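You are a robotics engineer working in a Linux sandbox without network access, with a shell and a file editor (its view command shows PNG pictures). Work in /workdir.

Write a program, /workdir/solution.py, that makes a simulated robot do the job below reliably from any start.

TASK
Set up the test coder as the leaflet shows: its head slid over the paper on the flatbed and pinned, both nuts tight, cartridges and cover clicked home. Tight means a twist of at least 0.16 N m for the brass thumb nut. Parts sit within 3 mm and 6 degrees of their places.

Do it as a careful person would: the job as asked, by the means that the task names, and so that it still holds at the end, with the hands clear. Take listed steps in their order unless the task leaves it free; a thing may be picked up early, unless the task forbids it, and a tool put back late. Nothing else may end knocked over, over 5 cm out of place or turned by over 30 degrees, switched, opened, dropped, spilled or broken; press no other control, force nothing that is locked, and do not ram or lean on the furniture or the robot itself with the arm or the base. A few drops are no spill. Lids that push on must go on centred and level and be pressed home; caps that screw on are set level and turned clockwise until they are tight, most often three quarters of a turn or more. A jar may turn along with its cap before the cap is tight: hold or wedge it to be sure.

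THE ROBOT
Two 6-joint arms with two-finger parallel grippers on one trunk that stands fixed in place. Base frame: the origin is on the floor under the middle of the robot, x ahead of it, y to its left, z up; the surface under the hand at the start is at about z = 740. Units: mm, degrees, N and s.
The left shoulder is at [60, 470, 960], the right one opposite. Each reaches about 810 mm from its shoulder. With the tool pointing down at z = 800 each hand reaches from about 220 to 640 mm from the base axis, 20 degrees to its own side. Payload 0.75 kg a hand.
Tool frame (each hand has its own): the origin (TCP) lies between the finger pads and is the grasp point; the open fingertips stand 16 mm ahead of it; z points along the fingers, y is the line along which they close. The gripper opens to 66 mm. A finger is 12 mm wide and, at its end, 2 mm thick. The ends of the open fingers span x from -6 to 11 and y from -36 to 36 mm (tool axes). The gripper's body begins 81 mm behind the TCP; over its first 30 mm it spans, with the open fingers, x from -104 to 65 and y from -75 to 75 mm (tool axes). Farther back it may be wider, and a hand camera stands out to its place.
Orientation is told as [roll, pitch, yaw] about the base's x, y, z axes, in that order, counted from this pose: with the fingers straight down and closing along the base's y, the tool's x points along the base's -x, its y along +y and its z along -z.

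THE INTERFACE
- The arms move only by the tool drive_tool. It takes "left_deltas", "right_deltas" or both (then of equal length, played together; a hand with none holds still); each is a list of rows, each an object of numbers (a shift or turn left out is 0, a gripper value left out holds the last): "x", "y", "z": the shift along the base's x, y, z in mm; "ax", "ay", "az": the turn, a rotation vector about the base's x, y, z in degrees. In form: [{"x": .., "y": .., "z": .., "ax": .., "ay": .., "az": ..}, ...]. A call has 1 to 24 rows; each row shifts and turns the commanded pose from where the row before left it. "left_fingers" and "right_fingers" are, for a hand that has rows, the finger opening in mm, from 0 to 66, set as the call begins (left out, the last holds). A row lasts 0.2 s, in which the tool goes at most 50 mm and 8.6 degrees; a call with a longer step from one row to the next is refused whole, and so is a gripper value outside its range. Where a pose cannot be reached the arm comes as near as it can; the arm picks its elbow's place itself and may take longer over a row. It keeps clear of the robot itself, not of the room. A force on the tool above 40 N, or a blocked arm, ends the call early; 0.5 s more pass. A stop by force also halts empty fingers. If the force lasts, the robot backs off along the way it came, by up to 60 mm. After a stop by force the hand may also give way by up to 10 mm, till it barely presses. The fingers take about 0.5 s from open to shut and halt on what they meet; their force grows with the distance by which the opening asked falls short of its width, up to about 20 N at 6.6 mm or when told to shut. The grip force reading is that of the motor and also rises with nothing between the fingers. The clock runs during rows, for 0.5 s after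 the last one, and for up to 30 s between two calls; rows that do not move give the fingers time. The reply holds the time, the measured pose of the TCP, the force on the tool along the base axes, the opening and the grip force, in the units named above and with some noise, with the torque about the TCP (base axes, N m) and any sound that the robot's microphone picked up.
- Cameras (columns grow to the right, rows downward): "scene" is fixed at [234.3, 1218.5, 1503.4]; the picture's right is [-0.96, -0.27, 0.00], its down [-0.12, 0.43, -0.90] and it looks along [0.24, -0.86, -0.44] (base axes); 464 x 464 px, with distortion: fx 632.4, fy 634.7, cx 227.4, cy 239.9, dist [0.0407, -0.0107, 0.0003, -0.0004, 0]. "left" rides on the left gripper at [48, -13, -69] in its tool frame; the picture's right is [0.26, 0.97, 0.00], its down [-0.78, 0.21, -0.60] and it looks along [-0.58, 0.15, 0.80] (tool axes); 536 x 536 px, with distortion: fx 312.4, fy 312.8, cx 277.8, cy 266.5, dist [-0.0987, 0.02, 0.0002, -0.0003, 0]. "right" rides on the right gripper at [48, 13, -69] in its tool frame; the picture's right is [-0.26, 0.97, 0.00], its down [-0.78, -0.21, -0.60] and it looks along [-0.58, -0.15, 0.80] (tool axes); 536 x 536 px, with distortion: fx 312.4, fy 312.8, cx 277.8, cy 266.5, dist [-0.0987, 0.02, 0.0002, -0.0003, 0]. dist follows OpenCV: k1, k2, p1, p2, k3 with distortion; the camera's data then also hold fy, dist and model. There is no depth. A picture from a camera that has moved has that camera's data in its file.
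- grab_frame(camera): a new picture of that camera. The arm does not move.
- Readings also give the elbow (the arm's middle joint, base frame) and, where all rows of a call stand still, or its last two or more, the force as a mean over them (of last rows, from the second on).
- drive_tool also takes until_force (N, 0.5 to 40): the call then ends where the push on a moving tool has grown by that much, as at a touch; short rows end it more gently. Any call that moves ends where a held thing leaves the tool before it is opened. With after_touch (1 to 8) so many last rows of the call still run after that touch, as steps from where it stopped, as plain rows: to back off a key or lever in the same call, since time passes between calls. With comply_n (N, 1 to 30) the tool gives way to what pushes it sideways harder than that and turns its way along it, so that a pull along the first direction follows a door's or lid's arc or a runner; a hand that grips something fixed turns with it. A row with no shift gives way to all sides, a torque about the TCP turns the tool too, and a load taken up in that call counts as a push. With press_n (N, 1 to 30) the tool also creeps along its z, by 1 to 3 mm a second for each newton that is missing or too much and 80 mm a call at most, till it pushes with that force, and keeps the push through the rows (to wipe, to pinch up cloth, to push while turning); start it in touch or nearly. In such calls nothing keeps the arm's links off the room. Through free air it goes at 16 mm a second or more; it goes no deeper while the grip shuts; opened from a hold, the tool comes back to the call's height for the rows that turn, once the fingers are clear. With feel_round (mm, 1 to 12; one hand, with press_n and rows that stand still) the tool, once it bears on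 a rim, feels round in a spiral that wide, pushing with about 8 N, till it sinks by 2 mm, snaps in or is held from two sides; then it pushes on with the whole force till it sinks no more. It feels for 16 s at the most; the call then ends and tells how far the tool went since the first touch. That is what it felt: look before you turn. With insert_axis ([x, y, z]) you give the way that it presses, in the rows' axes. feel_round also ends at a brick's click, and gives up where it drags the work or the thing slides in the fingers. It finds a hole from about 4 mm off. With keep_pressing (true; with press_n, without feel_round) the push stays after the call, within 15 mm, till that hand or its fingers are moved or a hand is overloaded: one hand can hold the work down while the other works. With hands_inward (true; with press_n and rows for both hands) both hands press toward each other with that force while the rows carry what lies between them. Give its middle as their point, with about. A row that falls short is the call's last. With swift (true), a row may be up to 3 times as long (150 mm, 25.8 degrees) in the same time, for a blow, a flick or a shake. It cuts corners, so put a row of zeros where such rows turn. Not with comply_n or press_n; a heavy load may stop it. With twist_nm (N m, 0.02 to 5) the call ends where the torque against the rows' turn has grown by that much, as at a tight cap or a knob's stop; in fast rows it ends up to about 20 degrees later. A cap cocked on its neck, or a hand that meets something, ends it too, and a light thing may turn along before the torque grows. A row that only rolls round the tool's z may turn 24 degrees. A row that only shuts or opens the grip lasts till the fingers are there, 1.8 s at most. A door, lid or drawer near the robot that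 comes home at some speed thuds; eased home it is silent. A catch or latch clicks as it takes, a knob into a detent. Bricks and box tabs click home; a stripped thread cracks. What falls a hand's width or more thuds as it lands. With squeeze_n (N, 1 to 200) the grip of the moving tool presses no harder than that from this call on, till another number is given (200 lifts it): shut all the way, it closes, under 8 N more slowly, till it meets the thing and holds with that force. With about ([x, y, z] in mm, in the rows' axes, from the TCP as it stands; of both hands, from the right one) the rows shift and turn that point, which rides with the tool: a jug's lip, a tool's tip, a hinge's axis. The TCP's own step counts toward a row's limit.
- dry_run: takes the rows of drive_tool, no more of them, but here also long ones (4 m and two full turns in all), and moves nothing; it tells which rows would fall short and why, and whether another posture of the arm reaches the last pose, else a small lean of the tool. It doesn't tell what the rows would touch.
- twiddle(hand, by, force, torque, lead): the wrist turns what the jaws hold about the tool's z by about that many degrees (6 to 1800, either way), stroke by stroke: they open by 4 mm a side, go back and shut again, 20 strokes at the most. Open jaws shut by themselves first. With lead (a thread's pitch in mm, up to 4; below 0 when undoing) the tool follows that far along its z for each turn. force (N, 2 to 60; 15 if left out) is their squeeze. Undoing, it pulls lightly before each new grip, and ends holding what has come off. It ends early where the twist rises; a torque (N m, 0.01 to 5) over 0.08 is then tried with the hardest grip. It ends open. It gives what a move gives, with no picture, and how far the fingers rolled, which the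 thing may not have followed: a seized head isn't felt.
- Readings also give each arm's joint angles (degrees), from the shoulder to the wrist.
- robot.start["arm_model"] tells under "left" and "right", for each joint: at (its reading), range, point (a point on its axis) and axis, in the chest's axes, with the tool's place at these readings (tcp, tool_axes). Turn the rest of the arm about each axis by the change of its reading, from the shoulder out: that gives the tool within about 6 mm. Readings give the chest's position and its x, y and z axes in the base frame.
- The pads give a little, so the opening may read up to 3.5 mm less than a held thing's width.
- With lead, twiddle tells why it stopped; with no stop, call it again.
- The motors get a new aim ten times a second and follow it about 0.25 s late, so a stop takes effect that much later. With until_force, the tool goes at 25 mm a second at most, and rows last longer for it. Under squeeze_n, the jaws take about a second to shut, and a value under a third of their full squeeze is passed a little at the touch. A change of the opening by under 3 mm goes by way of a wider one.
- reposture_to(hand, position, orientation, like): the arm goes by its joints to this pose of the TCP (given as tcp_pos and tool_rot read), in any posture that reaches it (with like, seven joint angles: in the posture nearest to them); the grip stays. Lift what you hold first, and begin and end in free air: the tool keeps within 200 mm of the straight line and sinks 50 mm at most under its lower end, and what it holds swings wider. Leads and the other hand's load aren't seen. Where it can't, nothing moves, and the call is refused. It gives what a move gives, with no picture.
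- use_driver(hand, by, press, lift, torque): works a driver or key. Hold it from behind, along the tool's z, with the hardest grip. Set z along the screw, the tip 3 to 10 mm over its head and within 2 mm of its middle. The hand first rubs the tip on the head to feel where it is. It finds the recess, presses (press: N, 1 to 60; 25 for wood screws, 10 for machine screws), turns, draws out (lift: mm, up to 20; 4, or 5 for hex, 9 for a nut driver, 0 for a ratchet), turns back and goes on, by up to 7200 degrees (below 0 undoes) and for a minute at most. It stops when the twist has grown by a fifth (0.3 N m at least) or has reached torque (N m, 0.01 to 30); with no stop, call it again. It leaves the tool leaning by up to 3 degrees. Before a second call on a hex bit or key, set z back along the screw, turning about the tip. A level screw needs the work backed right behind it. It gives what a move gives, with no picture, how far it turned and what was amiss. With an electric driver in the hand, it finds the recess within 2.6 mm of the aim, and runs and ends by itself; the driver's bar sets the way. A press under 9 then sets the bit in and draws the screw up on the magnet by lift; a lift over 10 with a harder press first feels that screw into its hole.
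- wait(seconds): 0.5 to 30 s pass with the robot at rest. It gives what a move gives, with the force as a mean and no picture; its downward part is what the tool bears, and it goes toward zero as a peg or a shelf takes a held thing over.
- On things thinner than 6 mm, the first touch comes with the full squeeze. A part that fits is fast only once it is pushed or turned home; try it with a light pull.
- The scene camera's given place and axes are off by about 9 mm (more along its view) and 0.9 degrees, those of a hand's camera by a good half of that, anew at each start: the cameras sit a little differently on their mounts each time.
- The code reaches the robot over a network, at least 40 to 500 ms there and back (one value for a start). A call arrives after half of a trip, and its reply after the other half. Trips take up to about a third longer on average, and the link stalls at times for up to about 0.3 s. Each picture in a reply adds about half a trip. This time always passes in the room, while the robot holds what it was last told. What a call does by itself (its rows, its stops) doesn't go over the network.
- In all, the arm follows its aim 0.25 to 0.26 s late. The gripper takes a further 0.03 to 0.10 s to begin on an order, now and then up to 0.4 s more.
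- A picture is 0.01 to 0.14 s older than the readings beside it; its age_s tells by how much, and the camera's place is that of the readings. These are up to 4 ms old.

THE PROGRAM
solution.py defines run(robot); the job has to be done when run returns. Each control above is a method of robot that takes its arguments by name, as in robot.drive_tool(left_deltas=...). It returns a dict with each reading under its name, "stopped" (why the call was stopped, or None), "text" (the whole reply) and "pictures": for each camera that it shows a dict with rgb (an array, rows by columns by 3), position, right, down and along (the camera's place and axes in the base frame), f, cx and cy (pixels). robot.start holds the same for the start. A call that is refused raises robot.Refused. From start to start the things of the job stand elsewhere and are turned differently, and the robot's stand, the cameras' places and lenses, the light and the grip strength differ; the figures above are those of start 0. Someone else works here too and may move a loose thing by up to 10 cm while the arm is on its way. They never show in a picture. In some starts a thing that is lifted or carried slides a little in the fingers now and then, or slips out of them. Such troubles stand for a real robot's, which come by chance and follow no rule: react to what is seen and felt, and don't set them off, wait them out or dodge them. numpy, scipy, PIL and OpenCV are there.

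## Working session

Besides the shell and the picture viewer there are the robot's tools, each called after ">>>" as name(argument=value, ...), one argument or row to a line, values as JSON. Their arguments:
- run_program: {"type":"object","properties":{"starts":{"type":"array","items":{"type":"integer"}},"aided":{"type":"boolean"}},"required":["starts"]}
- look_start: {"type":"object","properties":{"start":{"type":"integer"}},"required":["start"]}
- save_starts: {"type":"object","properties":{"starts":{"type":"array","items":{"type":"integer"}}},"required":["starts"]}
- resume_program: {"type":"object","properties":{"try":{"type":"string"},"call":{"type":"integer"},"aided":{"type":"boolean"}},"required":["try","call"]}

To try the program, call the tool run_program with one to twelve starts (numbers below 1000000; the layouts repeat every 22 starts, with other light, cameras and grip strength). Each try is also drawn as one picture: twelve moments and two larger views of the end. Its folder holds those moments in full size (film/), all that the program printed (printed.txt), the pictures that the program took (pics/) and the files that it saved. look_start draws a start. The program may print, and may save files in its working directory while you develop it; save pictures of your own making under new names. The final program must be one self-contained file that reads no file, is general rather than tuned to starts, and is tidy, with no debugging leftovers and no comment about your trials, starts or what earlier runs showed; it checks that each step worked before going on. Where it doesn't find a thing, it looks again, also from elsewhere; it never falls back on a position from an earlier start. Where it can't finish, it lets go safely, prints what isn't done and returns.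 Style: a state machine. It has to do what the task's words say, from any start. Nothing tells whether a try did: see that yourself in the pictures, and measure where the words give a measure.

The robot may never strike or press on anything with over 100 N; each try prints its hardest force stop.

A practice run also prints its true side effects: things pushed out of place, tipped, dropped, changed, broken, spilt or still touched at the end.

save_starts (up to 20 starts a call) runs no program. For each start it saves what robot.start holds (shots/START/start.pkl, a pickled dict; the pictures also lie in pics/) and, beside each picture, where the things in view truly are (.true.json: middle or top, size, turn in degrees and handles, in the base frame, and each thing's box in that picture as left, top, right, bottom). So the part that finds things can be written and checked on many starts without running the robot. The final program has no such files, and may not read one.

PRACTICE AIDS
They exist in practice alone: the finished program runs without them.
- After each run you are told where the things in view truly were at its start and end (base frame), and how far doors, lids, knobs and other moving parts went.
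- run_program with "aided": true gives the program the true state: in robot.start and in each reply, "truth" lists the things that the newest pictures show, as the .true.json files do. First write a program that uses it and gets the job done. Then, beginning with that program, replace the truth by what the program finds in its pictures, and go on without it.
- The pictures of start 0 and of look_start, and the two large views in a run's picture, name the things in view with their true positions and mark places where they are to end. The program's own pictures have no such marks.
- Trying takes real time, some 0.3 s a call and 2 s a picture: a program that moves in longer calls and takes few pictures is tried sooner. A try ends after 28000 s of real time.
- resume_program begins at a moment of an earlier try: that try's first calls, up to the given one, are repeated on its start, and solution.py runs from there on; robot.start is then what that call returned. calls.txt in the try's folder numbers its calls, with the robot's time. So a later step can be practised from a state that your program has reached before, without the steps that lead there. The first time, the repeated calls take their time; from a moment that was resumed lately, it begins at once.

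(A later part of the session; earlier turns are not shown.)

```bash
cd /workdir; cat src/p9_*.py; cat src/p7_*.py
```

```text
from p8_plan import *  # local
# ---------------------------------------------------------------------------------------------
# Finding loose parts: colour tells where to look, and the edges tell what lies there.
# ---------------------------------------------------------------------------------------------

# For each colour, as seen against the table's: the hue, how far it may stray, the least strength.
HUES = {"green": (158, 32, 0.2), "red": (-5, 22, 0.3), "orange": (47, 18, 0.28), "yellow": (86, 24, 0.22),
        "blue": (243, 25, 0.36)}
CELL = 5.0
RESTING = (8, 8, 0.5, 0.4, 0.4, 15)


def ramp(x):
    return np.clip(x + 0.5, 0, 1)


def colour_match(view, pixels, colour):
    """How much the pixels look like this colour, from 0 to 1."""
    tones = np.log(view.sample(view.tones, pixels[None])[0]) - view.table_tone
    a, b = tones[:, 0] - tones[:, 1], tones[:, 1] - tones[:, 2]
    if colour == "dark":
        unlike_table = np.maximum(ramp((-0.05 - b) / 0.05), ramp((-0.6 - tones.mean(1)) / 0.2))
        return unlike_table * ramp((0.33 - np.hypot(a, b)) / 0.1)
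    if colour == "table":
        return ramp((0.06 - np.hypot(a, b)) / 0.03) * ramp((tones.mean(1) + 0.5) / 0.1)
    hue, stray, least = HUES[colour]
    off = np.abs((np.arctan2(b, a) / RAD - hue + 180) % 360 - 180)
    return ramp((np.hypot(a, b) - least) / 0.12) * ramp((stray - off) / 8)


def seen_points(view, X, solids):
    """The indices and pixels of those points that the view shows."""
    pixels = view.project(X)
    index = np.flatnonzero(view.shows(pixels))
    index = index[~hidden(view.eye, X[index], solids)]
    return index, pixels[index]


def table_tone(views, X, solids):
    """The colour that the views mostly show at the points X."""
    pixels = [(view, seen_points(view, X, solids)[1]) for view in views]
    return np.log(np.median(np.vstack([view.sample(view.tones, p[None])[0] for view, p in pixels if len(p)]), 0))


def colour_maps(views, colours, solids, X):
    """For each colour how much of it the views show at the points X, and how well they are seen."""
    count, sums = np.zeros(len(X)), np.zeros((len(colours), len(X)))
    for view in views:
        index, pixels = seen_points(view, X, solids)
        if len(index):
            weight = (300 / np.linalg.norm(X[index] - view.eye, axis=1)) ** 2
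            count[index] += weight
            sums[:, index] += [weight * colour_match(view, pixels, colour) for colour in colours]
    return sums / np.maximum(count, 1e-6), count


def table_extent(views, scene, area):
    """The spans in x and y of the table's top, within the area."""
    xs, ys = (np.arange(low, high, CELL) for low, high in area)
    (bare,), _ = colour_maps(views, ["table"], scene.coder().solids + scene.solids(), grid(xs, ys, [1]))
    bare = cv2.morphologyEx((bare > 0.5).astype(np.uint8).reshape(len(xs), -1), cv2.MORPH_OPEN, np.ones((5, 5)))
    _, labels, stats, _ = cv2.connectedComponentsWithStats(bare)
    large = np.flatnonzero(stats[1:, cv2.CC_STAT_AREA] > 0.3 * stats[1:, cv2.CC_STAT_AREA].max(initial=1)) + 1
    rows, columns = np.nonzero(np.isin(labels, large))
    return np.array([np.percentile(xs[rows], (0.2, 99.8)), np.percentile(ys[columns], (0.2, 99.8))]) if len(rows) else area


def colour_spots(views, colours, solids, area):
    """For each colour, the places in the area where most views show a spot of it, best first."""
    xs, ys = (np.arange(low, high, CELL) for low, high in area)
    cells = grid(xs, ys, [0])
    on_coder = grow(((ground(cells) > 0) | on_rack(cells)).reshape(len(xs), -1), 1)
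    spots = {colour: [] for colour in colours}
    for height, wanted in ((9, colours), (34, [colour for colour in colours if colour in ("yellow", "red", "blue")])):
        X = cells + np.outer(ground(cells) + height, EZ)
        maps, count = colour_maps(views if wanted else [], wanted, solids, X)
        for colour, amount in zip(wanted, maps):
            seen = (count > 0).reshape(on_coder.shape) * (~on_coder if colour == "dark" else 1.0) * 1.0
            size = (8 if colour == "dark" else 6) / CELL
            inner, outer = (cv2.GaussianBlur(amount.reshape(seen.shape) ** 2 * seen, (0, 0), s)
                            / (cv2.GaussianBlur(seen, (0, 0), s) + 0.1) for s in (size, 3 * size))
            peaks = (inner - 0.7 * outer) * seen
            tops = np.flatnonzero((peaks == cv2.dilate(peaks, np.ones((7, 7)))) & (peaks > 0.03))
            spots[colour] += [(peaks.flat[k], X[k]) for k in tops]
    for colour, found in spots.items():
        spots[colour] = []
        for _, X in sorted(found, key=lambda spot: -spot[0]):
            if all(np.linalg.norm((X - other)[:2]) > 11 for other in spots[colour]):
                spots[colour].append(X)
    return spots


def views_of(views, place, solids, most=4):
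    """The nearest views that show this place."""
    X = place + np.array([(0, 0, 0), (12, 0, 4), (-12, 0, 4), (0, 12, 4), (0, -12, 4)])
    merits = [len(seen_points(view, X, solids)[0]) ** 2 / np.linalg.norm(view.eye - place) for view in views]
    return [views[k] for k in np.argsort(merits)[::-1][:most] if merits[k] > 0]


def in_the_way(views, place, radius, solids):
    """Those of the solids that may hide something round the place from one of the views."""
    if not solids:
        return []
    X = np.vstack([np.linspace(place, view.eye, int(np.linalg.norm(place - view.eye) / 15) + 2) for view in views])
    planes, starts = stacked(solids)
    gaps = np.maximum.reduceat(planes[:, :3] @ X.T + planes[:, 3:], starts).min(1)
    return [solid for solid, gap in zip(solids, gaps) if gap < radius + 8]


def cover_of(views, points, colour, solids):
    """How much of these points has the colour, in each view that shows enough of them."""
    seen = [(view, seen_points(view, points, solids)[1]) for view in views]
    return [np.minimum(1, 1.3 * colour_match(view, pixels, colour)).mean()
            for view, pixels in seen if len(pixels) > 0.4 * len(points)]


def likeness(views, kind, fit, solids):
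    """How much the views look as if the fitted part were there, from 0 to 1."""
    coloured = max(cover_of(views, apply(fit.pose, kind.insides[0]), kind.colour, solids), default=0)
    bare = np.mean([np.mean(cover_of(views, apply(fit.pose, points), "table", solids) or 0) for points in kind.insides])
    return fit.share * min(1, 0.5 + coloured / 0.6) * (1 - 0.5 * bare) * fit.expected / (fit.expected + 3)


def fit_resting(views, kind, T, solids, reaches=(6, 4, 3, 2)):
    fit = fit_shape(views, kind.shape, T, RESTING, reaches, pose(apply(T, kind.middle)), solids)
    fit.likeness = likeness(views, kind, fit, solids)
    return fit


def right_way_round(views, kind, fit, solids):
    """The fit, or that of the part's double if the views bear that out better."""
    def merit(each):
        skin = apply(each.pose, kind.skin)
        return each.evidence - 3 * ((clearance(skin, solids) < -3) | (skin[:, 2] < ground(skin) - 3)).sum()

    if kind.double is None:
        return fit
    return max(fit, fit_resting(views, kind, fit.pose @ kind.double, solids), key=merit)


def fit_seated(views, seat, place, solids):
    """The fit of a part that is in its seat or stuck on its way in, and how much too high it stands."""
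    kind, frame = seat.kind, pose(apply(place, seat.kind.middle))
    fits = [fit_shape(views, kind.shape, raised(place, h), (0.7, 0.7, 3, 2, 2, 1), (5, 3, 2), raised(frame, h), solids)
            for h in np.arange(0, seat.lead + 4, 4)]
    fit = likeliest(fits)
    fit = fit if fit.evidence > fits[0].evidence + 0.1 * fits[0].expected else fits[0]
    return fit, (apply(fit.pose, kind.points) - apply(place, kind.points))[:, 2].max()


def fit_at_spot(views, kind, stance, spot, solids):
    """The best fit of a part in this stance whose body lies about the spot."""
    view, body = views[0], apply(stance, kind.insides[0].mean(0))
    centre = view.on_level(view.project(spot), ground(spot) + body[2])[0] if len(views) == 1 else spot
    scale = np.linalg.norm(centre - view.eye) / view.focal[0]
    reach = 0.5 * kind.radius + 2
    moves = grid(*[np.arange(-reach, reach, 1.8 * scale)] * 2, [0], [0], [0], [0])
    upright = abs(stance[2, 2]) > 0.9
    span = 1 if kind.is_round and upright else 180 if kind in (GUIDE, NUT, ROLLER) or len(kind.twins) == 2 and upright else 360
    guesses = []
    for heading in np.arange(0, span, 12):
        T = on_table(centre[0], centre[1], heading, ground(spot)) @ shifted(stance, -body * (1, 1, 0))
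        trace = Trace(view, kind.shape.at(T), solids)
        if (trace.weight > 0.2).sum() > 8:
            for move, merit in zip(*best_moves(trace, np.eye(4), moves, 1 if span > 1 else 3, int(1.5 * reach / scale), 1.3)):
                guesses.append((merit / np.sqrt(trace.weight.sum()), heading, shifted(T, move[:3])))
    guesses.sort(key=lambda guess: -guess[0])
    unlike = [guess for guess in guesses if abs((guess[1] - guesses[0][1] + 180) % 360 - 180) > span / 3]
    fits = [fit_resting(views, kind, T, solids) for _, _, T in guesses[:2 if unlike else 3] + unlike[:2]]
    return right_way_round(views, kind, max(fits, key=lambda fit: fit.likeness), solids) if fits else None


def find_parts(views, scene, area, witnesses=1, least=0.62):
    """Adds to the scene those of the missing parts that so many of the views show within the area."""
    def is_missing(kind):
        return sum(part.kind is kind for part in scene.parts) < STOCK[kind]

    def is_taken(place):
        return clearance(place[None], scene.solids())[0] < 3

    def accept(fit, kind):
        if is_missing(kind) and not is_taken(apply(fit.pose, kind.middle)):
            scene.parts.append(Part(kind, fit.pose))
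            scene.parts[-1].fit = fit  # dev

    coder = scene.coder().solids
    colours = [colour for colour in KEYS if any(kind.colour == colour and is_missing(kind) for kind in STOCK)]
    for colour, spots in colour_spots(views, colours, coder + scene.solids(), area).items():
        doubtful = []
        for stances in (slice(0, 1), slice(1, None)):
            for spot in spots[:10 if stances.start == 0 else 4]:
                kinds = [kind for kind in STOCK if kind.colour == colour and is_missing(kind)]
                near = views_of(views, spot, coder + scene.solids()) if kinds and not is_taken(spot) else []
                if len(near) >= witnesses:
                    solids = in_the_way(near, spot, 70, coder + scene.solids())
                    fits = [(fit_at_spot(near, kind, stance, spot, solids), kind)
                            for kind in kinds for stance in kind.stances[stances]]
                    fit, kind = max(fits, key=lambda each: each[0].likeness if each[0] else 0, default=(None, None))
                    if fit and fit.likeness > 0.76:
                        accept(fit, kind)
                    elif fit and fit.likeness > least:
                        doubtful.append((fit, kind))
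        for fit, kind in sorted(doubtful, key=lambda each: -each[0].likeness):
            accept(fit, kind)


def find_lodged(views, scene, seat):
    """Adds to the scene a missing part that has fallen into its seat, or part of the way in."""
    if not scene.loose(seat.kind) and scene.part_in(seat) is None:
        fit, _ = fit_seated(views, seat, scene.place_of(seat), scene.coder().solids + scene.solids())
        if fit.share > 0.62 and fit.expected > 30:
            scene.parts.append(Part(seat.kind, fit.pose))
            scene.parts[-1].is_lodged = True
from p6_sight import *  # local
# ---------------------------------------------------------------------------------------------
# The loose parts. A part's frame has its origin under its middle and z up, as it ends.
# ---------------------------------------------------------------------------------------------

KEYS = {"green": (-0.65, 0.75, -0.1), "yellow": (0.45, 0.35, -0.8), "orange": (0.75, -0.05, -0.7),
        "red": (0.8, -0.4, -0.4), "blue": (-0.6, -0.2, 0.8), "dark": (0, 0, 0)}


class Grasp:
    """A tool pose in a part's frame, with the part's width between the fingers."""

    def __init__(self, T, width, cost=0.0, is_rough=False):
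        self.pose, self.width, self.cost, self.is_rough = T, width, cost, is_rough


def grasps_round(point, axis, width, cost=0.0, pinch=PINCH):
    """The grasps that pinch at the point along the axis, from every side."""
    grasps = []
    for lean, y in itertools.product(np.arange(-180, 180, 7.5), (axis, -axis)):
        z = turn(lean * axis) @ (EY if axis is EZ else -EZ)
        R = np.c_[np.cross(y, z), y, z]
        grasps.append(Grasp(pose(point - R @ pinch, R), width, cost))
    return grasps


class Kind:
    """What is known of a sort of part.

    `grips` lists places to pinch it: the point, the closing axis, the width there and a cost;
    a thin place only serves for a rough grasp.
    `twins` are the turns about its axis that leave it the same, `stances` the ways it can rest,
    and `double` is a turn after which it only looks much the same.
    """

    def __init__(self, name, colour, shape, grips, twins, stances, double=None):
        self.name, self.colour, self.shape, self.double = name, colour, shape, double
        self.grips = [(*grip, 0.0)[:4] for grip in grips]
        self.grasps = [grasp for grip in grips if grip[2] > 10 for grasp in grasps_round(*grip)]
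        self.twins = np.array(twins)
        self.is_round = len(twins) > 2
        self.level_grip = 0.14 if self.is_round else 0.7
        self.points = np.vstack(shape.corners)
        self.middle = (self.points.min(0) + self.points.max(0)) / 2
        self.height = self.points[:, 2].max()
        self.radius = np.linalg.norm(self.points - self.middle, axis=1).max()
        self.insides = [c.mean(0) + 0.7 * ((c[:, None] + c).reshape(-1, 3)[::1 + len(c) // 4] / 2 - c.mean(0))
                        for c in shape.corners[:2]]
        self.skin = shape.edges[::max(1, len(shape.edges) // 60), Shape.PLACE]
        self.stances = [self.resting(turn(stance)) for stance in stances]

    def resting(self, R):
        middle = R @ self.middle
        return pose((-middle[0], -middle[1], -(self.points @ R.T)[:, 2].min()), R)


ROUND = [spin(a) for a in range(0, 360, 15)]
EITHER_WAY = [spin(0), spin(180)]


def guide_kind():
    s = Shape(2.0).box(-27.9, 27.9, -10.9, 10.9, 0, 16, key=KEYS["green"])
    s.hole(-16, 0, 3.4, 16).hole(16, 0, 3.4, 16)
    grips = [((0, 0, 9.5), EY, 22), ((0, 0, 12.5), EY, 22, 1.5), ((0, 0, 9.5), EX, 56, 1.5), ((0, 0, 8), EZ, 16, 1)]
    grips += [((x, 0, 11), EY, 22, 2.5) for x in (-18, 18)]
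    return Kind("paper guide", "green", s, grips, EITHER_WAY, [(0, 0, 0), (90, 0, 0)])


def nut_kind():
    s = Shape(1.5).cylinder(0, 0, 12.8, 6, 17.3).hole(0, 0, 3.1, 17.3).cylinder(0, 0, 7, 0, 6, weight=0.3, head=0)
    grips = [((0, 0, z), EY, 26, cost, PINCH * EZ) for z, cost in ((12, 0), (14, 1.5))]
    return Kind("thumb nut", "yellow", s, grips, ROUND, [(0, 0, 0), (180, 0, 0), (90, 0, 0)])


def roller_kind():
    axle = shifted(ALONG_Y, (0, 0, 11))
    s = Shape(2.0).cylinder(0, 0, 11, -49, 49, frame=axle)
    s.cylinder(0, 0, 4, 49, 60.5, frame=axle, foot=0).cylinder(0, 0, 4, -60.5, -49, frame=axle, head=0)
    return Kind("roller", "dark", s, [((0, 0, 10), EX, 22)], EITHER_WAY, [(0, 0, 0)])


def pin_kind():
    s = Shape(1.5).cylinder(0, 0, 9.9, 28, 48, key=KEYS["orange"], head=0.6).cylinder(0, 0, 4, 5, 28, foot=0.5, head=0)
    s.cylinder(0, 0, 2.3, 0, 5, weight=0.5, head=0).cylinder(0, 0, 8, 48, 50, key=KEYS["orange"], weight=0.6, foot=0)
    grips = [((0, 0, 38.5), EY, 20), ((0, 0, 44), EY, 20, 2), ((0, 0, 16), EY, 8, 3), ((0, 0, 9), EY, 8, 4)]
    end_for_end = pose((0, 0, 77)) @ spin(180, EX)
    return Kind("lock pin", "orange", s, grips, ROUND, [(0, 90, 0), (180, 0, 0)], end_for_end)


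def eye_kind():
    s = Shape(1.5).cylinder(0, 0, 11.9, 24, 47, key=KEYS["yellow"]).cylinder(0, 0, 9, 0, 24, head=0, foot=0.3)
    s.cylinder(0, 0, 5, 47, 49, weight=0.5, foot=0.5)
    grips = [((0, 0, 36), EY, 24), ((0, 0, 41), EY, 24, 1)]
    end_for_end = pose((0, 0, 71)) @ spin(180, EX)
    return Kind("photo eye", "yellow", s, grips, ROUND, [(0, 0, 0), (0, 90, 0), (180, 0, 0)], end_for_end)


def cartridge_kind(name, colour):
    s = Shape(2.0).box(-19.8, 19.8, -9.9, 9.9, 0, 60, key=KEYS[colour])
    for side in EITHER_WAY:
        s.patch(rectangle(-16.2, 16.2, 16.7, 44.9), 9.9, BRIGHT, frame=side @ ALONG_Y)
    grips = [((0, 0, z), axis, width, cost) for z, cost in ((46, 0), (54, 1.5)) for axis, width in ((EX, 40), (EY, 20))]
    grips += [((x, 0, 53), EY, 20, 3) for x in (-12, 12)]
    return Kind(name + " cartridge", colour, s, grips, EITHER_WAY, [(0, 0, 0), (90, 0, 0), (0, 90, 0), (180, 0, 0)])


def cover_kind():
    profile = [(-24.4, 0), (24.4, 0), (24.4, 50.2), (-5.7, 50.2), (-24.4, 33.5)]
    s = Shape(2.0).prism(profile, -38.4, 38.4, frame=ALONG_Y)
    s.patch(rectangle(-34.4, 34.4, 21.5, 27.2), 24.4, BRIGHT, 1.5, frame=FACING_ROBOT)
    grips = [((0, 0, 22), EX, 49), ((0, 0, 28), EX, 49, 0.7)] + [((0, y, 27), EX, 49, 3) for y in (-24, 24)]
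    return Kind("cover", "dark", s, grips, [spin(0)],
                [(0, 0, 0), (0, 90, 0), (0, -90, 0), (90, 0, 0), (-90, 0, 0), (180, 0, 0)], spin(180))


GUIDE, NUT, ROLLER, PIN, EYE, COVER = guide_kind(), nut_kind(), roller_kind(), pin_kind(), eye_kind(), cover_kind()
BLACK, BLUE, RED = cartridge_kind("black", "dark"), cartridge_kind("blue", "blue"), cartridge_kind("red", "red")
STOCK = {GUIDE: 2, NUT: 2, ROLLER: 1, PIN: 1, BLACK: 1, BLUE: 1, RED: 1, COVER: 1, EYE: 1}


class Part:
    """A part that has been found. While a hand holds it, `pose` is in that hand's tool frame."""

    def __init__(self, kind, T):
        self.kind, self.pose = kind, T
        self.holder = None
        self.seat = None
        self.is_lodged = False
        self.needs_turning = kind is NUT

    @property
    def shape(self):
        return self.kind.shape.at(self.pose)

    @property
    def middle(self):
        return apply(self.pose, self.kind.middle)


class Seat:
    """Where a part of some kind is to end, and how far above that it first meets the coder."""

    def __init__(self, kind, place, lead, side=""):
        self.kind, self.pose, self.lead = kind, pose(place), lead
        self.name = side + kind.name
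        self.is_on_head = place[0] > 0
        self.clicks = kind in (BLACK, BLUE, RED, COVER)


SIDES = ((STUD_Y, "left "), (-STUD_Y, "right "))
SEATS = (*(Seat(GUIDE, ((STUD_X + DOWEL_X) / 2, y, BED), STUD_TOP - BED, side) for y, side in SIDES),
         *(Seat(NUT, (STUD_X, y, BED + 16), STUD_TOP - BED - 16, side) for y, side in SIDES),
         Seat(ROLLER, (FORK_X, 0, BED), FORK_END_TOP - BED - 7),
         Seat(PIN, (RAIL_X, 0, CARRIAGE_TOP - 28), 28),
         *(Seat(kind, (HOLDER_X, y, BAY_FLOOR), HOLDER_TOP - BAY_FLOOR)
           for kind, y in ((BLACK, BAY_PITCH), (BLUE, 0), (RED, -BAY_PITCH))),
         Seat(COVER, (HOLDER_X, 0, HOLDER_TOP), BAY_FLOOR + 60 - HOLDER_TOP),
         Seat(EYE, (HOLDER_X, RING_Y, RING_TOP - 22), 22))
ROLLER_IN_RACK = pose((61.5, RACK_Y, 9))
```

```bash
cd /workdir; cat src/p10_*.py; cat src/p4_*.py src/p3_*.py
```

```text
from p9_find import *  # local
# ---------------------------------------------------------------------------------------------
# A hand: an arm that looks with its camera and finds its way round things.
# ---------------------------------------------------------------------------------------------

PARKED = np.array([0, -15, 100, 0, 95, 0.0])
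TRAVEL_ROOM, TRAVEL_HEIGHT = 20.0, 90.0
SLIDING, PIVOTING = (0.8, 0.3, 0.8, 0.15, 0.15, 0.15), (2.0, 0.3, 2.0, 0.3, 3.0, 0.3)
ASKEW = (2.5, 1.0, 2.5, 4, 4, 4)


class Trouble(Exception):
    """A step did not work out; the state machine decides what to do about it."""


class Hand(Arm):
    def __init__(self, robot, name, scene):
        super().__init__(robot, name)
        self.scene = scene
        self.other = None
        self.part, self.grip, self.held_share = None, None, 0.0
        self.is_parked = False
        self.table_tone = np.zeros(3)
        self.last_view = None

    @property
    def is_calibrated(self):
        return len(self.calibration.sightings) >= 4

    def view_of(self, picture):
        view = View(picture)
        self.q = solve(view.told @ inverse(MOUNTS[self.name]), self.side)
        view.q, view.opening, view.table_tone = self.q, self.opening, self.table_tone
        self.mask_fingers(view)
        view.pose = self.tool @ self.calibration.mount
        self.last_view = view
        return view

    def mask_fingers(self, view):
        view.blind = grow(view.seen_from(self.calibration.mount).outline_mask(finger_solids(view.opening)), 4)

    def snap(self):
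        return self.view_of(self.robot.grab_frame(camera=self.name)["pictures"][self.name])

    def find_own_mount(self, views):
        mount, share = find_mount(views, MOUNTS[self.name])
        if share > 0.4:
            self.calibration.place(mount=mount)
            for view in views:
                self.mask_fingers(view)

    def find_coder(self, view):
        """Finds the coder with no earlier knowledge of its place."""
        view.pose = view.told
        fits = [fit_coder(view, self.scene.coder(), guess, search=True) for guess in flatbed_guesses(view)]
        fit = max(fits, key=lambda each: each.share * min(each.expected, 200))
        if fit.share < 0.55 or fit.expected < 150:
            return False
        view.pose = inverse(fit.pose) @ view.told
        level = spin(turn_of(inverse(fit.pose))[2])
        self.calibration.place(shifted(level, (view.eye - apply(level, view.told[:3, 3])) * (1, 1, 0) - TABLE_HEIGHT * EZ))
        self.calibration.learn(self.q, view.pose, 4 * fit.covariance)
        return True

    def screens(self, but=None):
        """The solids, other than the coder, that may hide something from this hand's camera."""
        return self.scene.solids(but) + ([] if self.part is None else self.part.shape.at(self.tool).solids)

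    def orient(self, view, free=True, with_head=True):
        """Corrects the view's pose, and the hand's, by the coder's edges in it."""
        coder = self.scene.coder() if with_head else self.scene.frame
        others = self.screens() + ([] if with_head else self.scene.placed_head().solids)
        fit = fit_coder(view, coder, np.eye(4), others, search=not self.is_calibrated)
        if fit.share < 0.5 and fit.expected > 100 and self.is_calibrated:
            fit = fit_coder(view, coder, np.eye(4), others, search=True)
        view.share, view.expected = fit.share, fit.expected  # dev
        if fit.share < 0.5 or fit.share * fit.expected < 40:
            say('   orient failed %.2f %.0f' % (fit.share, fit.expected))  # dev
            return False
        measured, doubt = inverse(fit.pose) @ view.pose, 4 * fit.covariance
        before = self.tool  # dev
        if free:
            self.calibration.learn(self.q, measured, doubt)
        tool = self.calibration.tool(self.q)
        predicted, noise = tool @ self.calibration.mount, Calibration.READING_NOISE * (1 if free else 25)
        view.pose = displaced(predicted, noise @ np.linalg.solve(noise + doubt, difference(measured, predicted)))
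        self.trim = difference(view.pose @ inverse(self.calibration.mount), tool)
        say('   orient %.2f %.0f' % (fit.share, fit.expected), difference(self.tool, before))  # dev
        return True

    def fit_held(self, view):
        """Corrects where the held part lies, if it has moved. It can slide between the pads, or pivot."""
        part, pinch, views = self.part, pose(PINCH), [view.seen_from(self.calibration.mount)]
        slip = to_vector(inverse(pinch) @ part.pose @ self.grip.pose @ pinch) * (1, 0, 1, 0, 1, 0)

        def fitted(x, z, pivot, spread):
            guess = pinch @ from_vector(slip + (x, 0, z, 0, pivot, 0)) @ inverse(self.grip.pose @ pinch)
            return fit_shape(views, part.kind.shape, guess, spread, (8, 5, 3, 2), pinch)

        best = fitted(0, 0, 0, SLIDING)
        view.held_fit = best.pose  # dev
        has_moved = self.held_share > 0 and (np.linalg.norm(apply(best.pose, part.kind.middle) - part.middle) > 1.2
                                             or best.share < self.held_share - 0.15)
        if has_moved or best.share < 0.45:
            slid = likeliest(fitted(x, z, 0, SLIDING) for x in (-4, 0, 4) for z in (-4, 0, 4, 8))
            best = slid if slid.evidence > best.evidence + 0.05 * best.expected + 1 else best
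            pivoted = likeliest(fitted(0, z, pivot, PIVOTING) for pivot in (0, 7, -7, 15, -15, 28, -28) for z in (0, 5))
            if (pivoted.evidence > best.evidence + 0.1 * best.expected + 1
                    and np.linalg.norm(difference(pivoted.pose, best.pose)[3:]) > 3.5):
                best = pivoted
        elif self.held_share > 0:
            return
        view.held_fit = best.pose  # dev
        say('   held', 'MOVED' * bool(has_moved), '%.2f %.0f' % (best.share, best.expected), to_vector(inverse(pinch) @ view.held_fit @ self.grip.pose @ pinch), 'foot', view.held_fit[:3, 3] - part.pose[:3, 3])  # dev
        if best.share > 0.45:
            part.pose, self.held_share = best.pose, best.share

    def fit_held_askew(self, view):
        """Finds how far a roughly taken part has turned toward lying flat on the pads."""
        part, pinch, views = self.part, pose(PINCH), [view.seen_from(self.calibration.mount)]
        taken = inverse(self.grip.pose)
        axis = max((sign * taken[:3, :3] @ T[:3, :3] @ axis for T in part.kind.twins for _, axis, _, _ in part.kind.grips
                    for sign in (1, -1)), key=lambda each: each[1])
        guesses = [pinch @ spin(pivot, EY) @ pose(R=turn(share * turn_of(turn_onto(axis, EY)))) @ inverse(pinch) @ taken
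                   for share in (0.6, 0, 1) for pivot in (0, 9, -9)]
        best = likeliest(fit_shape(views, part.kind.shape, guess, ASKEW, (12, 8, 5, 3, 2), pinch) for guess in guesses + [part.pose])
        part.pose = best.pose if best.share > 0.5 else guesses[0]
        view.held_fit = part.pose  # dev
        say('   askew %.2f %.0f' % (best.share, best.expected), to_vector(inverse(pinch) @ best.pose @ self.grip.pose @ pinch), 'flat would be', turn_of(turn_onto(axis, EY)))  # dev

    def look(self, free=True, with_head=True):
        view = self.snap()
        if self.part is not None and free:
            (self.fit_held_askew if self.grip.is_rough else self.fit_held)(view)
        if self.calibration.sightings:
            self.orient(view, free, with_head)
        else:
            self.find_coder(view)
        return view

    def sees(self, view, part):
        """Tells whether the view shows a part about where it should be, and corrects its pose."""
        solids = in_the_way([view], part.middle, part.kind.radius, self.scene.coder().solids + self.screens(part))
        fit = fit_resting([view], part.kind, part.pose, solids, (10, 6, 4, 3, 2))
        fit = fit if part.is_lodged else right_way_round([view], part.kind, fit, solids)
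        say('   sees', part.kind.name, '%.2f %.2f %.0f' % (fit.likeness, fit.share, fit.expected), difference(fit.pose, part.pose))  # dev
        view.target = (part.kind.name, fit.pose)  # dev
        if fit.likeness > 0.5:
            part.pose = fit.pose
        return fit.likeness > 0.5

    def load(self):
        return None if self.part is None else apply(self.part.pose, self.part.kind.skin)

    def route(self, goal, opening):
        """The postures to swing through on a free way to the goal, or None."""
        obstacles, load = self.scene.obstacles(), self.load()
        ends = np.array([self.q, goal])
        end_rooms = np.minimum(obstacles.room(self, ends, opening, load), TRAVEL_ROOM)
        end_places = self.calibration.tool(ends)[:, :3, 3]
        height = TRAVEL_HEIGHT + (0 if self.part is None else self.part.kind.radius)

        def is_free(a, b, widening):
            q = np.linspace(a, b, int(np.abs((b - a) * (1, 1, 1, 0.5, 0.5, 0.3)).max() / 2) + 2)
            places = self.calibration.tool(q)[:, :3, 3]
            off = np.linalg.norm(places[:, None] - end_places, axis=2)
            if (places[:, 2] < np.minimum(end_places[:, 2] - 10 + 3 * widening * off, height).min(1)).any():
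                return False
            return (obstacles.room(self, q, opening, load) > np.minimum(end_rooms - 3 + widening * off, TRAVEL_ROOM).min(1)).all()

        def stops(q, widening):
            lifted = [q - (0, lift, 0, 0, 0, 0) for lift in (5, 12, 24)]
            lifted += list(self.calibration.joints(np.array([raised(self.calibration.tool(q), up) for up in (30, 65, 110)])))
            drawn_in = [q + (0, -lift, bend, 0, 0, 0) for lift, bend in ((14, 16), (30, 32))] + [np.r_[q[0], PARKED[1:]]]
            return [q] + [p for p in lifted + drawn_in if np.isfinite(p).all() and p[4] < JOINT_HIGH[4] and is_free(q, p, widening)]

        def length(way):
            steps = np.abs(np.diff(way, axis=0))
            return steps.max(1).sum() + 0.1 * steps.sum()

        for widening in (0.15, 0.05):
            for way in sorted(([self.q, a, b, goal] for a, b in itertools.product(stops(self.q, widening), stops(goal, widening))),
                              key=length):
                if is_free(way[1], way[2], widening):
                    return [b for a, b in zip(way, way[1:]) if np.abs(b - a).max() > 1e-6]
        return None

    def travel(self, goal, opening=None):
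        """Goes to a posture round whatever is in the way, with the other hand parked."""
        if not np.isfinite(goal).all():
            raise Trouble("out of the " + self.name + " hand's reach")
        self.other.park()
        self.is_parked = False
        self.trim = np.zeros(6)
        way = self.route(goal, max(self.opening, opening or 0)) if self.scene.is_found else [goal]
        if way is None:
            raise Trouble("no free way for the " + self.name + " hand")
        if way and not self.swing(way, 1.0 if self.part is None else 0.7, opening):
            raise Trouble("the " + self.name + " hand was stopped on its way")

    def park(self):
        if not self.is_parked:
            was, self.other.is_parked = self.other.is_parked, True
            try:
                self.travel(PARKED)
            finally:
                self.other.is_parked = was
            self.is_parked = True

    def withdraw(self, distance=HOVER):
        """Goes up or back, whichever leaves more room."""
        ways = unit([EZ - back * self.tool[:3, 2] for back in (0, 0.4, 1, 2.5, 20)])
        tools = np.array([[shifted(self.tool, share * distance * way) for share in (0.25, 0.5, 0.75, 1)] for way in ways])
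        q = self.joints_of(tools)
        reached = np.isfinite(q).all(2)
        room = np.full(reached.shape, -5.0)
        if reached.any():
            room[reached] = self.scene.obstacles().room(self, q[reached], self.opening, self.load())
        self.leave(distance * ways[np.argmax(np.minimum(room, 4).sum(1) - 0.2 * np.arange(len(ways)))])

    def leave(self, way):
        self.glide(shifted(self.tool, way), 10.0, free=False, rest=0)

    def joints_of(self, tools):
        return np.array([self.joints(T) for T in tools.reshape(-1, 4, 4)]).reshape(tools.shape[:-2] + (6,))

    def outlooks(self, height):
        """Postures from which the camera looks down on this hand's part of the table."""
        placings = grid((280, 380, 480), np.arange(-100, 600, 130), np.arange(-90, 91, 45), (0, 22))
        q = solve(np.array([pose((x, -self.side * y, TABLE_HEIGHT + height), turn(heading * EZ) @ turn(tilt * EY) @ FINGERS_DOWN)
                            for x, y, heading, tilt in placings]), self.side)
        q = q[within_range(q)]
        q = q[strain(q) < 1]
        return q[self.scene.obstacles().room(self, q, OPEN) > TRAVEL_ROOM] if self.scene.is_found else q

    def sights(self, postures, points):
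        """How well each of the points would show from each posture, from 0 to 1."""
        solids = self.scene.coder().solids + self.scene.solids()
        merits = np.zeros((len(postures), len(points)))
        for merit, camera in zip(merits, self.calibration.tool(postures) @ self.calibration.mount):
            view = self.last_view.seen_from(camera)
            index = np.flatnonzero(view.shows(view.project(points), 25))
            index = index[~hidden(view.eye, points[index], solids)]
            merit[index] = np.minimum(1, 420 / np.linalg.norm(points[index] - view.eye, axis=1)) ** 3
        return merits

    def look_round(self, points, need, height=300):
        """Yields views from ever new postures, each showing most of what still needs to be seen."""
        postures = self.outlooks(height)
        marks = self.scene.coder().edges[::25, Shape.PLACE] + 3 * EZ
        merits = self.sights(postures, np.vstack([points, marks]))
        merits, anchors = merits[:, :len(points)], 0.15 + np.minimum(merits[:, len(points):].mean(1) / 0.35, 1)
        fresh = np.ones(len(postures))
        while fresh.any():
            gains = fresh * np.minimum(merits, need).sum(1) / (1 + np.abs(postures - self.q).max(1) / 200)
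            k = np.argmax(gains * (1 if self.is_calibrated else anchors ** 2))
            if gains[k] < 0.004 * len(points) and self.is_calibrated:
                return
            fresh[k] = 0
            self.travel(postures[k], OPEN)
            view = self.look()
            need[:] = np.maximum(0, need - self.sights(self.q[None], points)[0])
            yield view
from p3_gripper import *  # local
# ---------------------------------------------------------------------------------------------
# The coder. Its frame has the origin on the table, under the paper's middle line, with x away
# from the robot. All planning is done in this frame.
# ---------------------------------------------------------------------------------------------

BED = 22.9
STUD_X, DOWEL_X, STUD_Y, STUD_TOP = -54.6, -22.6, 61.1, 47.0
FORK_X, FORK_TOP, FORK_END_TOP = -96.7, 44.6, 38.5
RAIL_X, CARRIAGE_TOP = 114.8, 121.7
HOLDER_X, HOLDER_TOP, BAY_FLOOR, BAY_PITCH = 34.4, 68.6, 33.0, 24.05
RING_Y, RING_TOP = 57.15, 64.1
RACK_X, RACK_Y, RACK_TOP = 120.4, -250.2, 14.6
HEAD_PARKED = 145.3

ALONG_Y = pose(R=turn((90, 0, 0)))
FACING_ROBOT = pose(R=np.array([[0, 0, -1], [-1, 0, 0], [0, 1, 0]]))


def ground(X):
    """The height of what a part would rest on at these places: the flatbed or the table."""
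    return BED * ((X[..., 0] > -115) & (X[..., 0] < 132) & (X[..., 1] > -129) & (X[..., 1] < 230))


def on_rack(X):
    return (np.abs(X[..., 0] - 90) < 52) & (np.abs(X[..., 1] - RACK_Y) < 76)


def coder_frame():
    """The flatbed with its paper, studs, forks and rail, and the rack beside it."""
    s = Shape(4.0)
    s.box(-114.8, 132, -129, 229.6, 0, 22, weight=0.2, crease=0, head=0)
    s.patch(rectangle(-110.9, 94.1, 49.2, 222.3), BED, weight=0.6, sides=(1, 2, 3))
    s.patch(rectangle(-110.9, 94.1, -122.3, -49.2), BED, weight=0.6, sides=(0, 1, 3))
    s.patch(rectangle(-113.4, 130, -49.2, 49.2), BED, (0.7, 0.6, -0.3), sides=(0, 2))
    for k in range(5):
        x = -110.8 + 52.1 * k
        s.patch(rectangle(x, x + 46, -43.4, 43.4), BED, (-0.3, -0.1, 0.95), 1.2, None if k < 4 else (3,))
    for side in (1, -1):
        s.cylinder(STUD_X, side * STUD_Y, 2.9, BED, STUD_TOP, weight=0.5, crease=0, head=0)
        s.cylinder(DOWEL_X, side * STUD_Y, 2.9, BED, 34, weight=0.5, crease=0, head=0)
        s.box(FORK_X - 10.9, FORK_X + 10.9, *sorted((side * 61.55, side * 65.05)), BED, FORK_END_TOP, crease=0.3)
        for way in (1, -1):
            prong = np.array([(4.6, BED), (10.9, BED), (10.9, FORK_TOP), (7.2, FORK_TOP), (4.6, 40.9)])
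            s.prism((prong * (way, 1) + (FORK_X, 0))[::way], *sorted((side * 53.27, side * 61.05)),
                    crease=0.3, frame=ALONG_Y)
            s.box(*sorted((61.5 + way * 5.3, 61.5 + way * 11.8)), *sorted((RACK_Y + side * 52, RACK_Y + side * 60)),
                  1, 22.6, weight=0.5, crease=0.3, foot=0)
    s.cylinder(152, 43, 22, -57, 57, weight=0, frame=ALONG_Y)
    s.box(100.4, 128.7, 216.8, 228.1, 22, 116.5, weight=0.6, crease=0.2, foot=0)
    s.box(100.4, 128.7, -127.6, -116.6, 22, 116.5, weight=0.6, crease=0.2, foot=0)
    s.box(104.6, 125, -120, 220, 79.3, 110.4).hole(RAIL_X, 0, 4.46, 110.4)
    s.box(101.3, 139.4, RACK_Y - 75, RACK_Y + 75, 0, RACK_TOP, foot=0)
    s.hole(RACK_X, RACK_Y + 40, 4.55, RACK_TOP).hole(RACK_X, RACK_Y - 40, 9.4, RACK_TOP)
    s.patch(rectangle(39.4, 101.3, RACK_Y - 75, RACK_Y + 75), 1, DARK, 0.5, (0, 2, 3))
    return s


def coder_head():
    """The carriage with the cartridge holder and the ring, standing over the paper."""
    s = Shape(3.0)
    s.box(94.6, 134.8, -31.7, 31.7, 113, CARRIAGE_TOP, foot=0).hole(RAIL_X, 0, 4.46, CARRIAGE_TOP)
    s.box(94.6, 103.5, -31.7, 31.7, 44, 114, weight=0.6, crease=0.3, head=0)
    s.box(126, 134.8, -31.7, 31.7, 70, 114, weight=0)
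    s.box(57, 96, -19.8, 19.8, 48, 63.8, weight=0.5, crease=0.3, foot=0)
    s.box(10.05, 58.75, -38.4, 38.4, BAY_FLOOR, HOLDER_TOP, foot=0.3)
    for y in (-BAY_PITCH, 0, BAY_PITCH):
        s.patch(rectangle(HOLDER_X - 20.55, HOLDER_X + 20.55, y - 10.47, y + 10.47), HOLDER_TOP, DARK)
        s.patch(rectangle(y - 10.75, y + 10.75, 52, 67.3), -10.05, BRIGHT, 0.6, (1, 2, 3), FACING_ROBOT)
    s.cylinder(HOLDER_X, RING_Y, 14.55, 51.4, RING_TOP, weight=0.6, crease=0.4, foot=0.3)
    return s.hole(HOLDER_X, RING_Y, 9.36, RING_TOP, 0.8)
from p2_vision import *  # local
# ---------------------------------------------------------------------------------------------
# The gripper, in its tool frame.
# ---------------------------------------------------------------------------------------------

OPEN = 66.0
TIP = np.array([2.5, 0.0, 16.0])
PINCH = np.array([2.5, 0.0, 10.0])

# Sections through a finger: z, the span in x, and the span in y beyond half the opening.
FINGER_SECTIONS = ((16.0, -2.0, 7.5, 0.0, 2.0), (-5.0, -9.7, 13.0, 2.1, 12.0), (-32.0, -19.5, 18.5, 4.8, 23.0),
                   (-48.0, -25.5, 28.5, 6.0, 26.0), (-68.0, -26.0, 24.0, 6.0, 27.0))
# The cameras' nominal poses, and boxes round the rest of the hand: a frame and the spans in its x, y and z.
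MOUNTS = {"left": from_vector((47.75, -12.64, -68.6, -31.13, -23.98, 72.45)),
          "right": from_vector((47.8, 12.7, -69.86, -25.66, -33.36, 100.8))}
CAMERA_BOX = (-8, 8, -8, 8, -19, -2)
BODY_BOXES = ((np.eye(4), (-26, 20, -75, 75, -100, -79)), (np.eye(4), (20, 48, -16, 16, -90, -83)),
              (np.eye(4), (-62, -26, -15, 15, -126, -100)), (np.eye(4), (-38, 20, -26, 26, -225, -100)),
              (from_vector((-82.5, 0, -104.7, 0, 25, 0)), (-21, 21, -21, 21, -25, 0)))


def finger_solids(opening):
    fingers = Shape()
    for side in (1, -1):
        rings = [[(x, side * (opening / 2 + y), z) for x in (x0, x1) for y in (y0, y1)]
                 for z, x0, x1, y0, y1 in FINGER_SECTIONS]
        fingers.hull(rings[0] + rings[1] + rings[2]).hull(rings[2] + rings[3] + rings[4])
    return fingers


def finger_edges(opening):
    """The outline of the fingers as their own camera sees it."""
    fingers = Shape(1.5)
    for side in (1, -1):
        def at(x, y, z):
            return np.array([x, side * (opening / 2 + y), z + 0.6])

        for a, b, out, weight in ((at(-2.46, 0.17, 13.56), at(-21.97, 5.62, -40), (-1, -side / 2, 0), 1),
                                  (at(-0.91, 0.01, 15.25), at(5.1, 0.1, 15.45), (0, -side, 0.3), 2),
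                                  (at(7.96, 2.45, 14.27), at(15.95, 19.6, -25), (1, 0, 1), 1)):
            facing = unit((48, 0, -69) - a)
            fingers.line(a, b, facing, facing, out, DARK, weight, weight, np.eye(4))
    return fingers


def find_mount(views, nominal):
    """The camera's pose in the tool frame, from where its pictures show the fingers."""
    views = [view.seen_from(nominal) for view in views]
    for view in views:
        view.blind = np.zeros_like(view.blind)
    shapes = [finger_edges(view.opening) for view in views]
    shifts = grid(*[np.arange(-13, 13.1, 1.0)] * 3)
    merit = np.zeros(len(shifts))
    for view, shape in zip(views, shapes):
        trace = Trace(view, shape)
        grey = cv2.GaussianBlur(np.log(view.tones).mean(2), (0, 0), 2.5)
        rise = np.dstack([cv2.Sobel(grey, cv2.CV_32F, *order) / 8 for order in ((1, 0), (0, 1))])
        pixels = view.project(trace.places[::5] + shifts[:, None])
        strength = (view.sample(rise, pixels) * trace.across[::5]).sum(2)
        merit += np.clip(strength, -0.05, 0.05) @ trace.weight[::5]
    frame = pose(nominal[:3, 3])
    fit = fit_shape(views, shapes, pose(shifts[merit.argmax()]), (5, 5, 5, 0.4, 0.4, 0.4), (8, 6, 4, 3, 2, 2),
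                    frame, prior=np.eye(4))
    return inverse(fit.pose) @ nominal, fit.share
```

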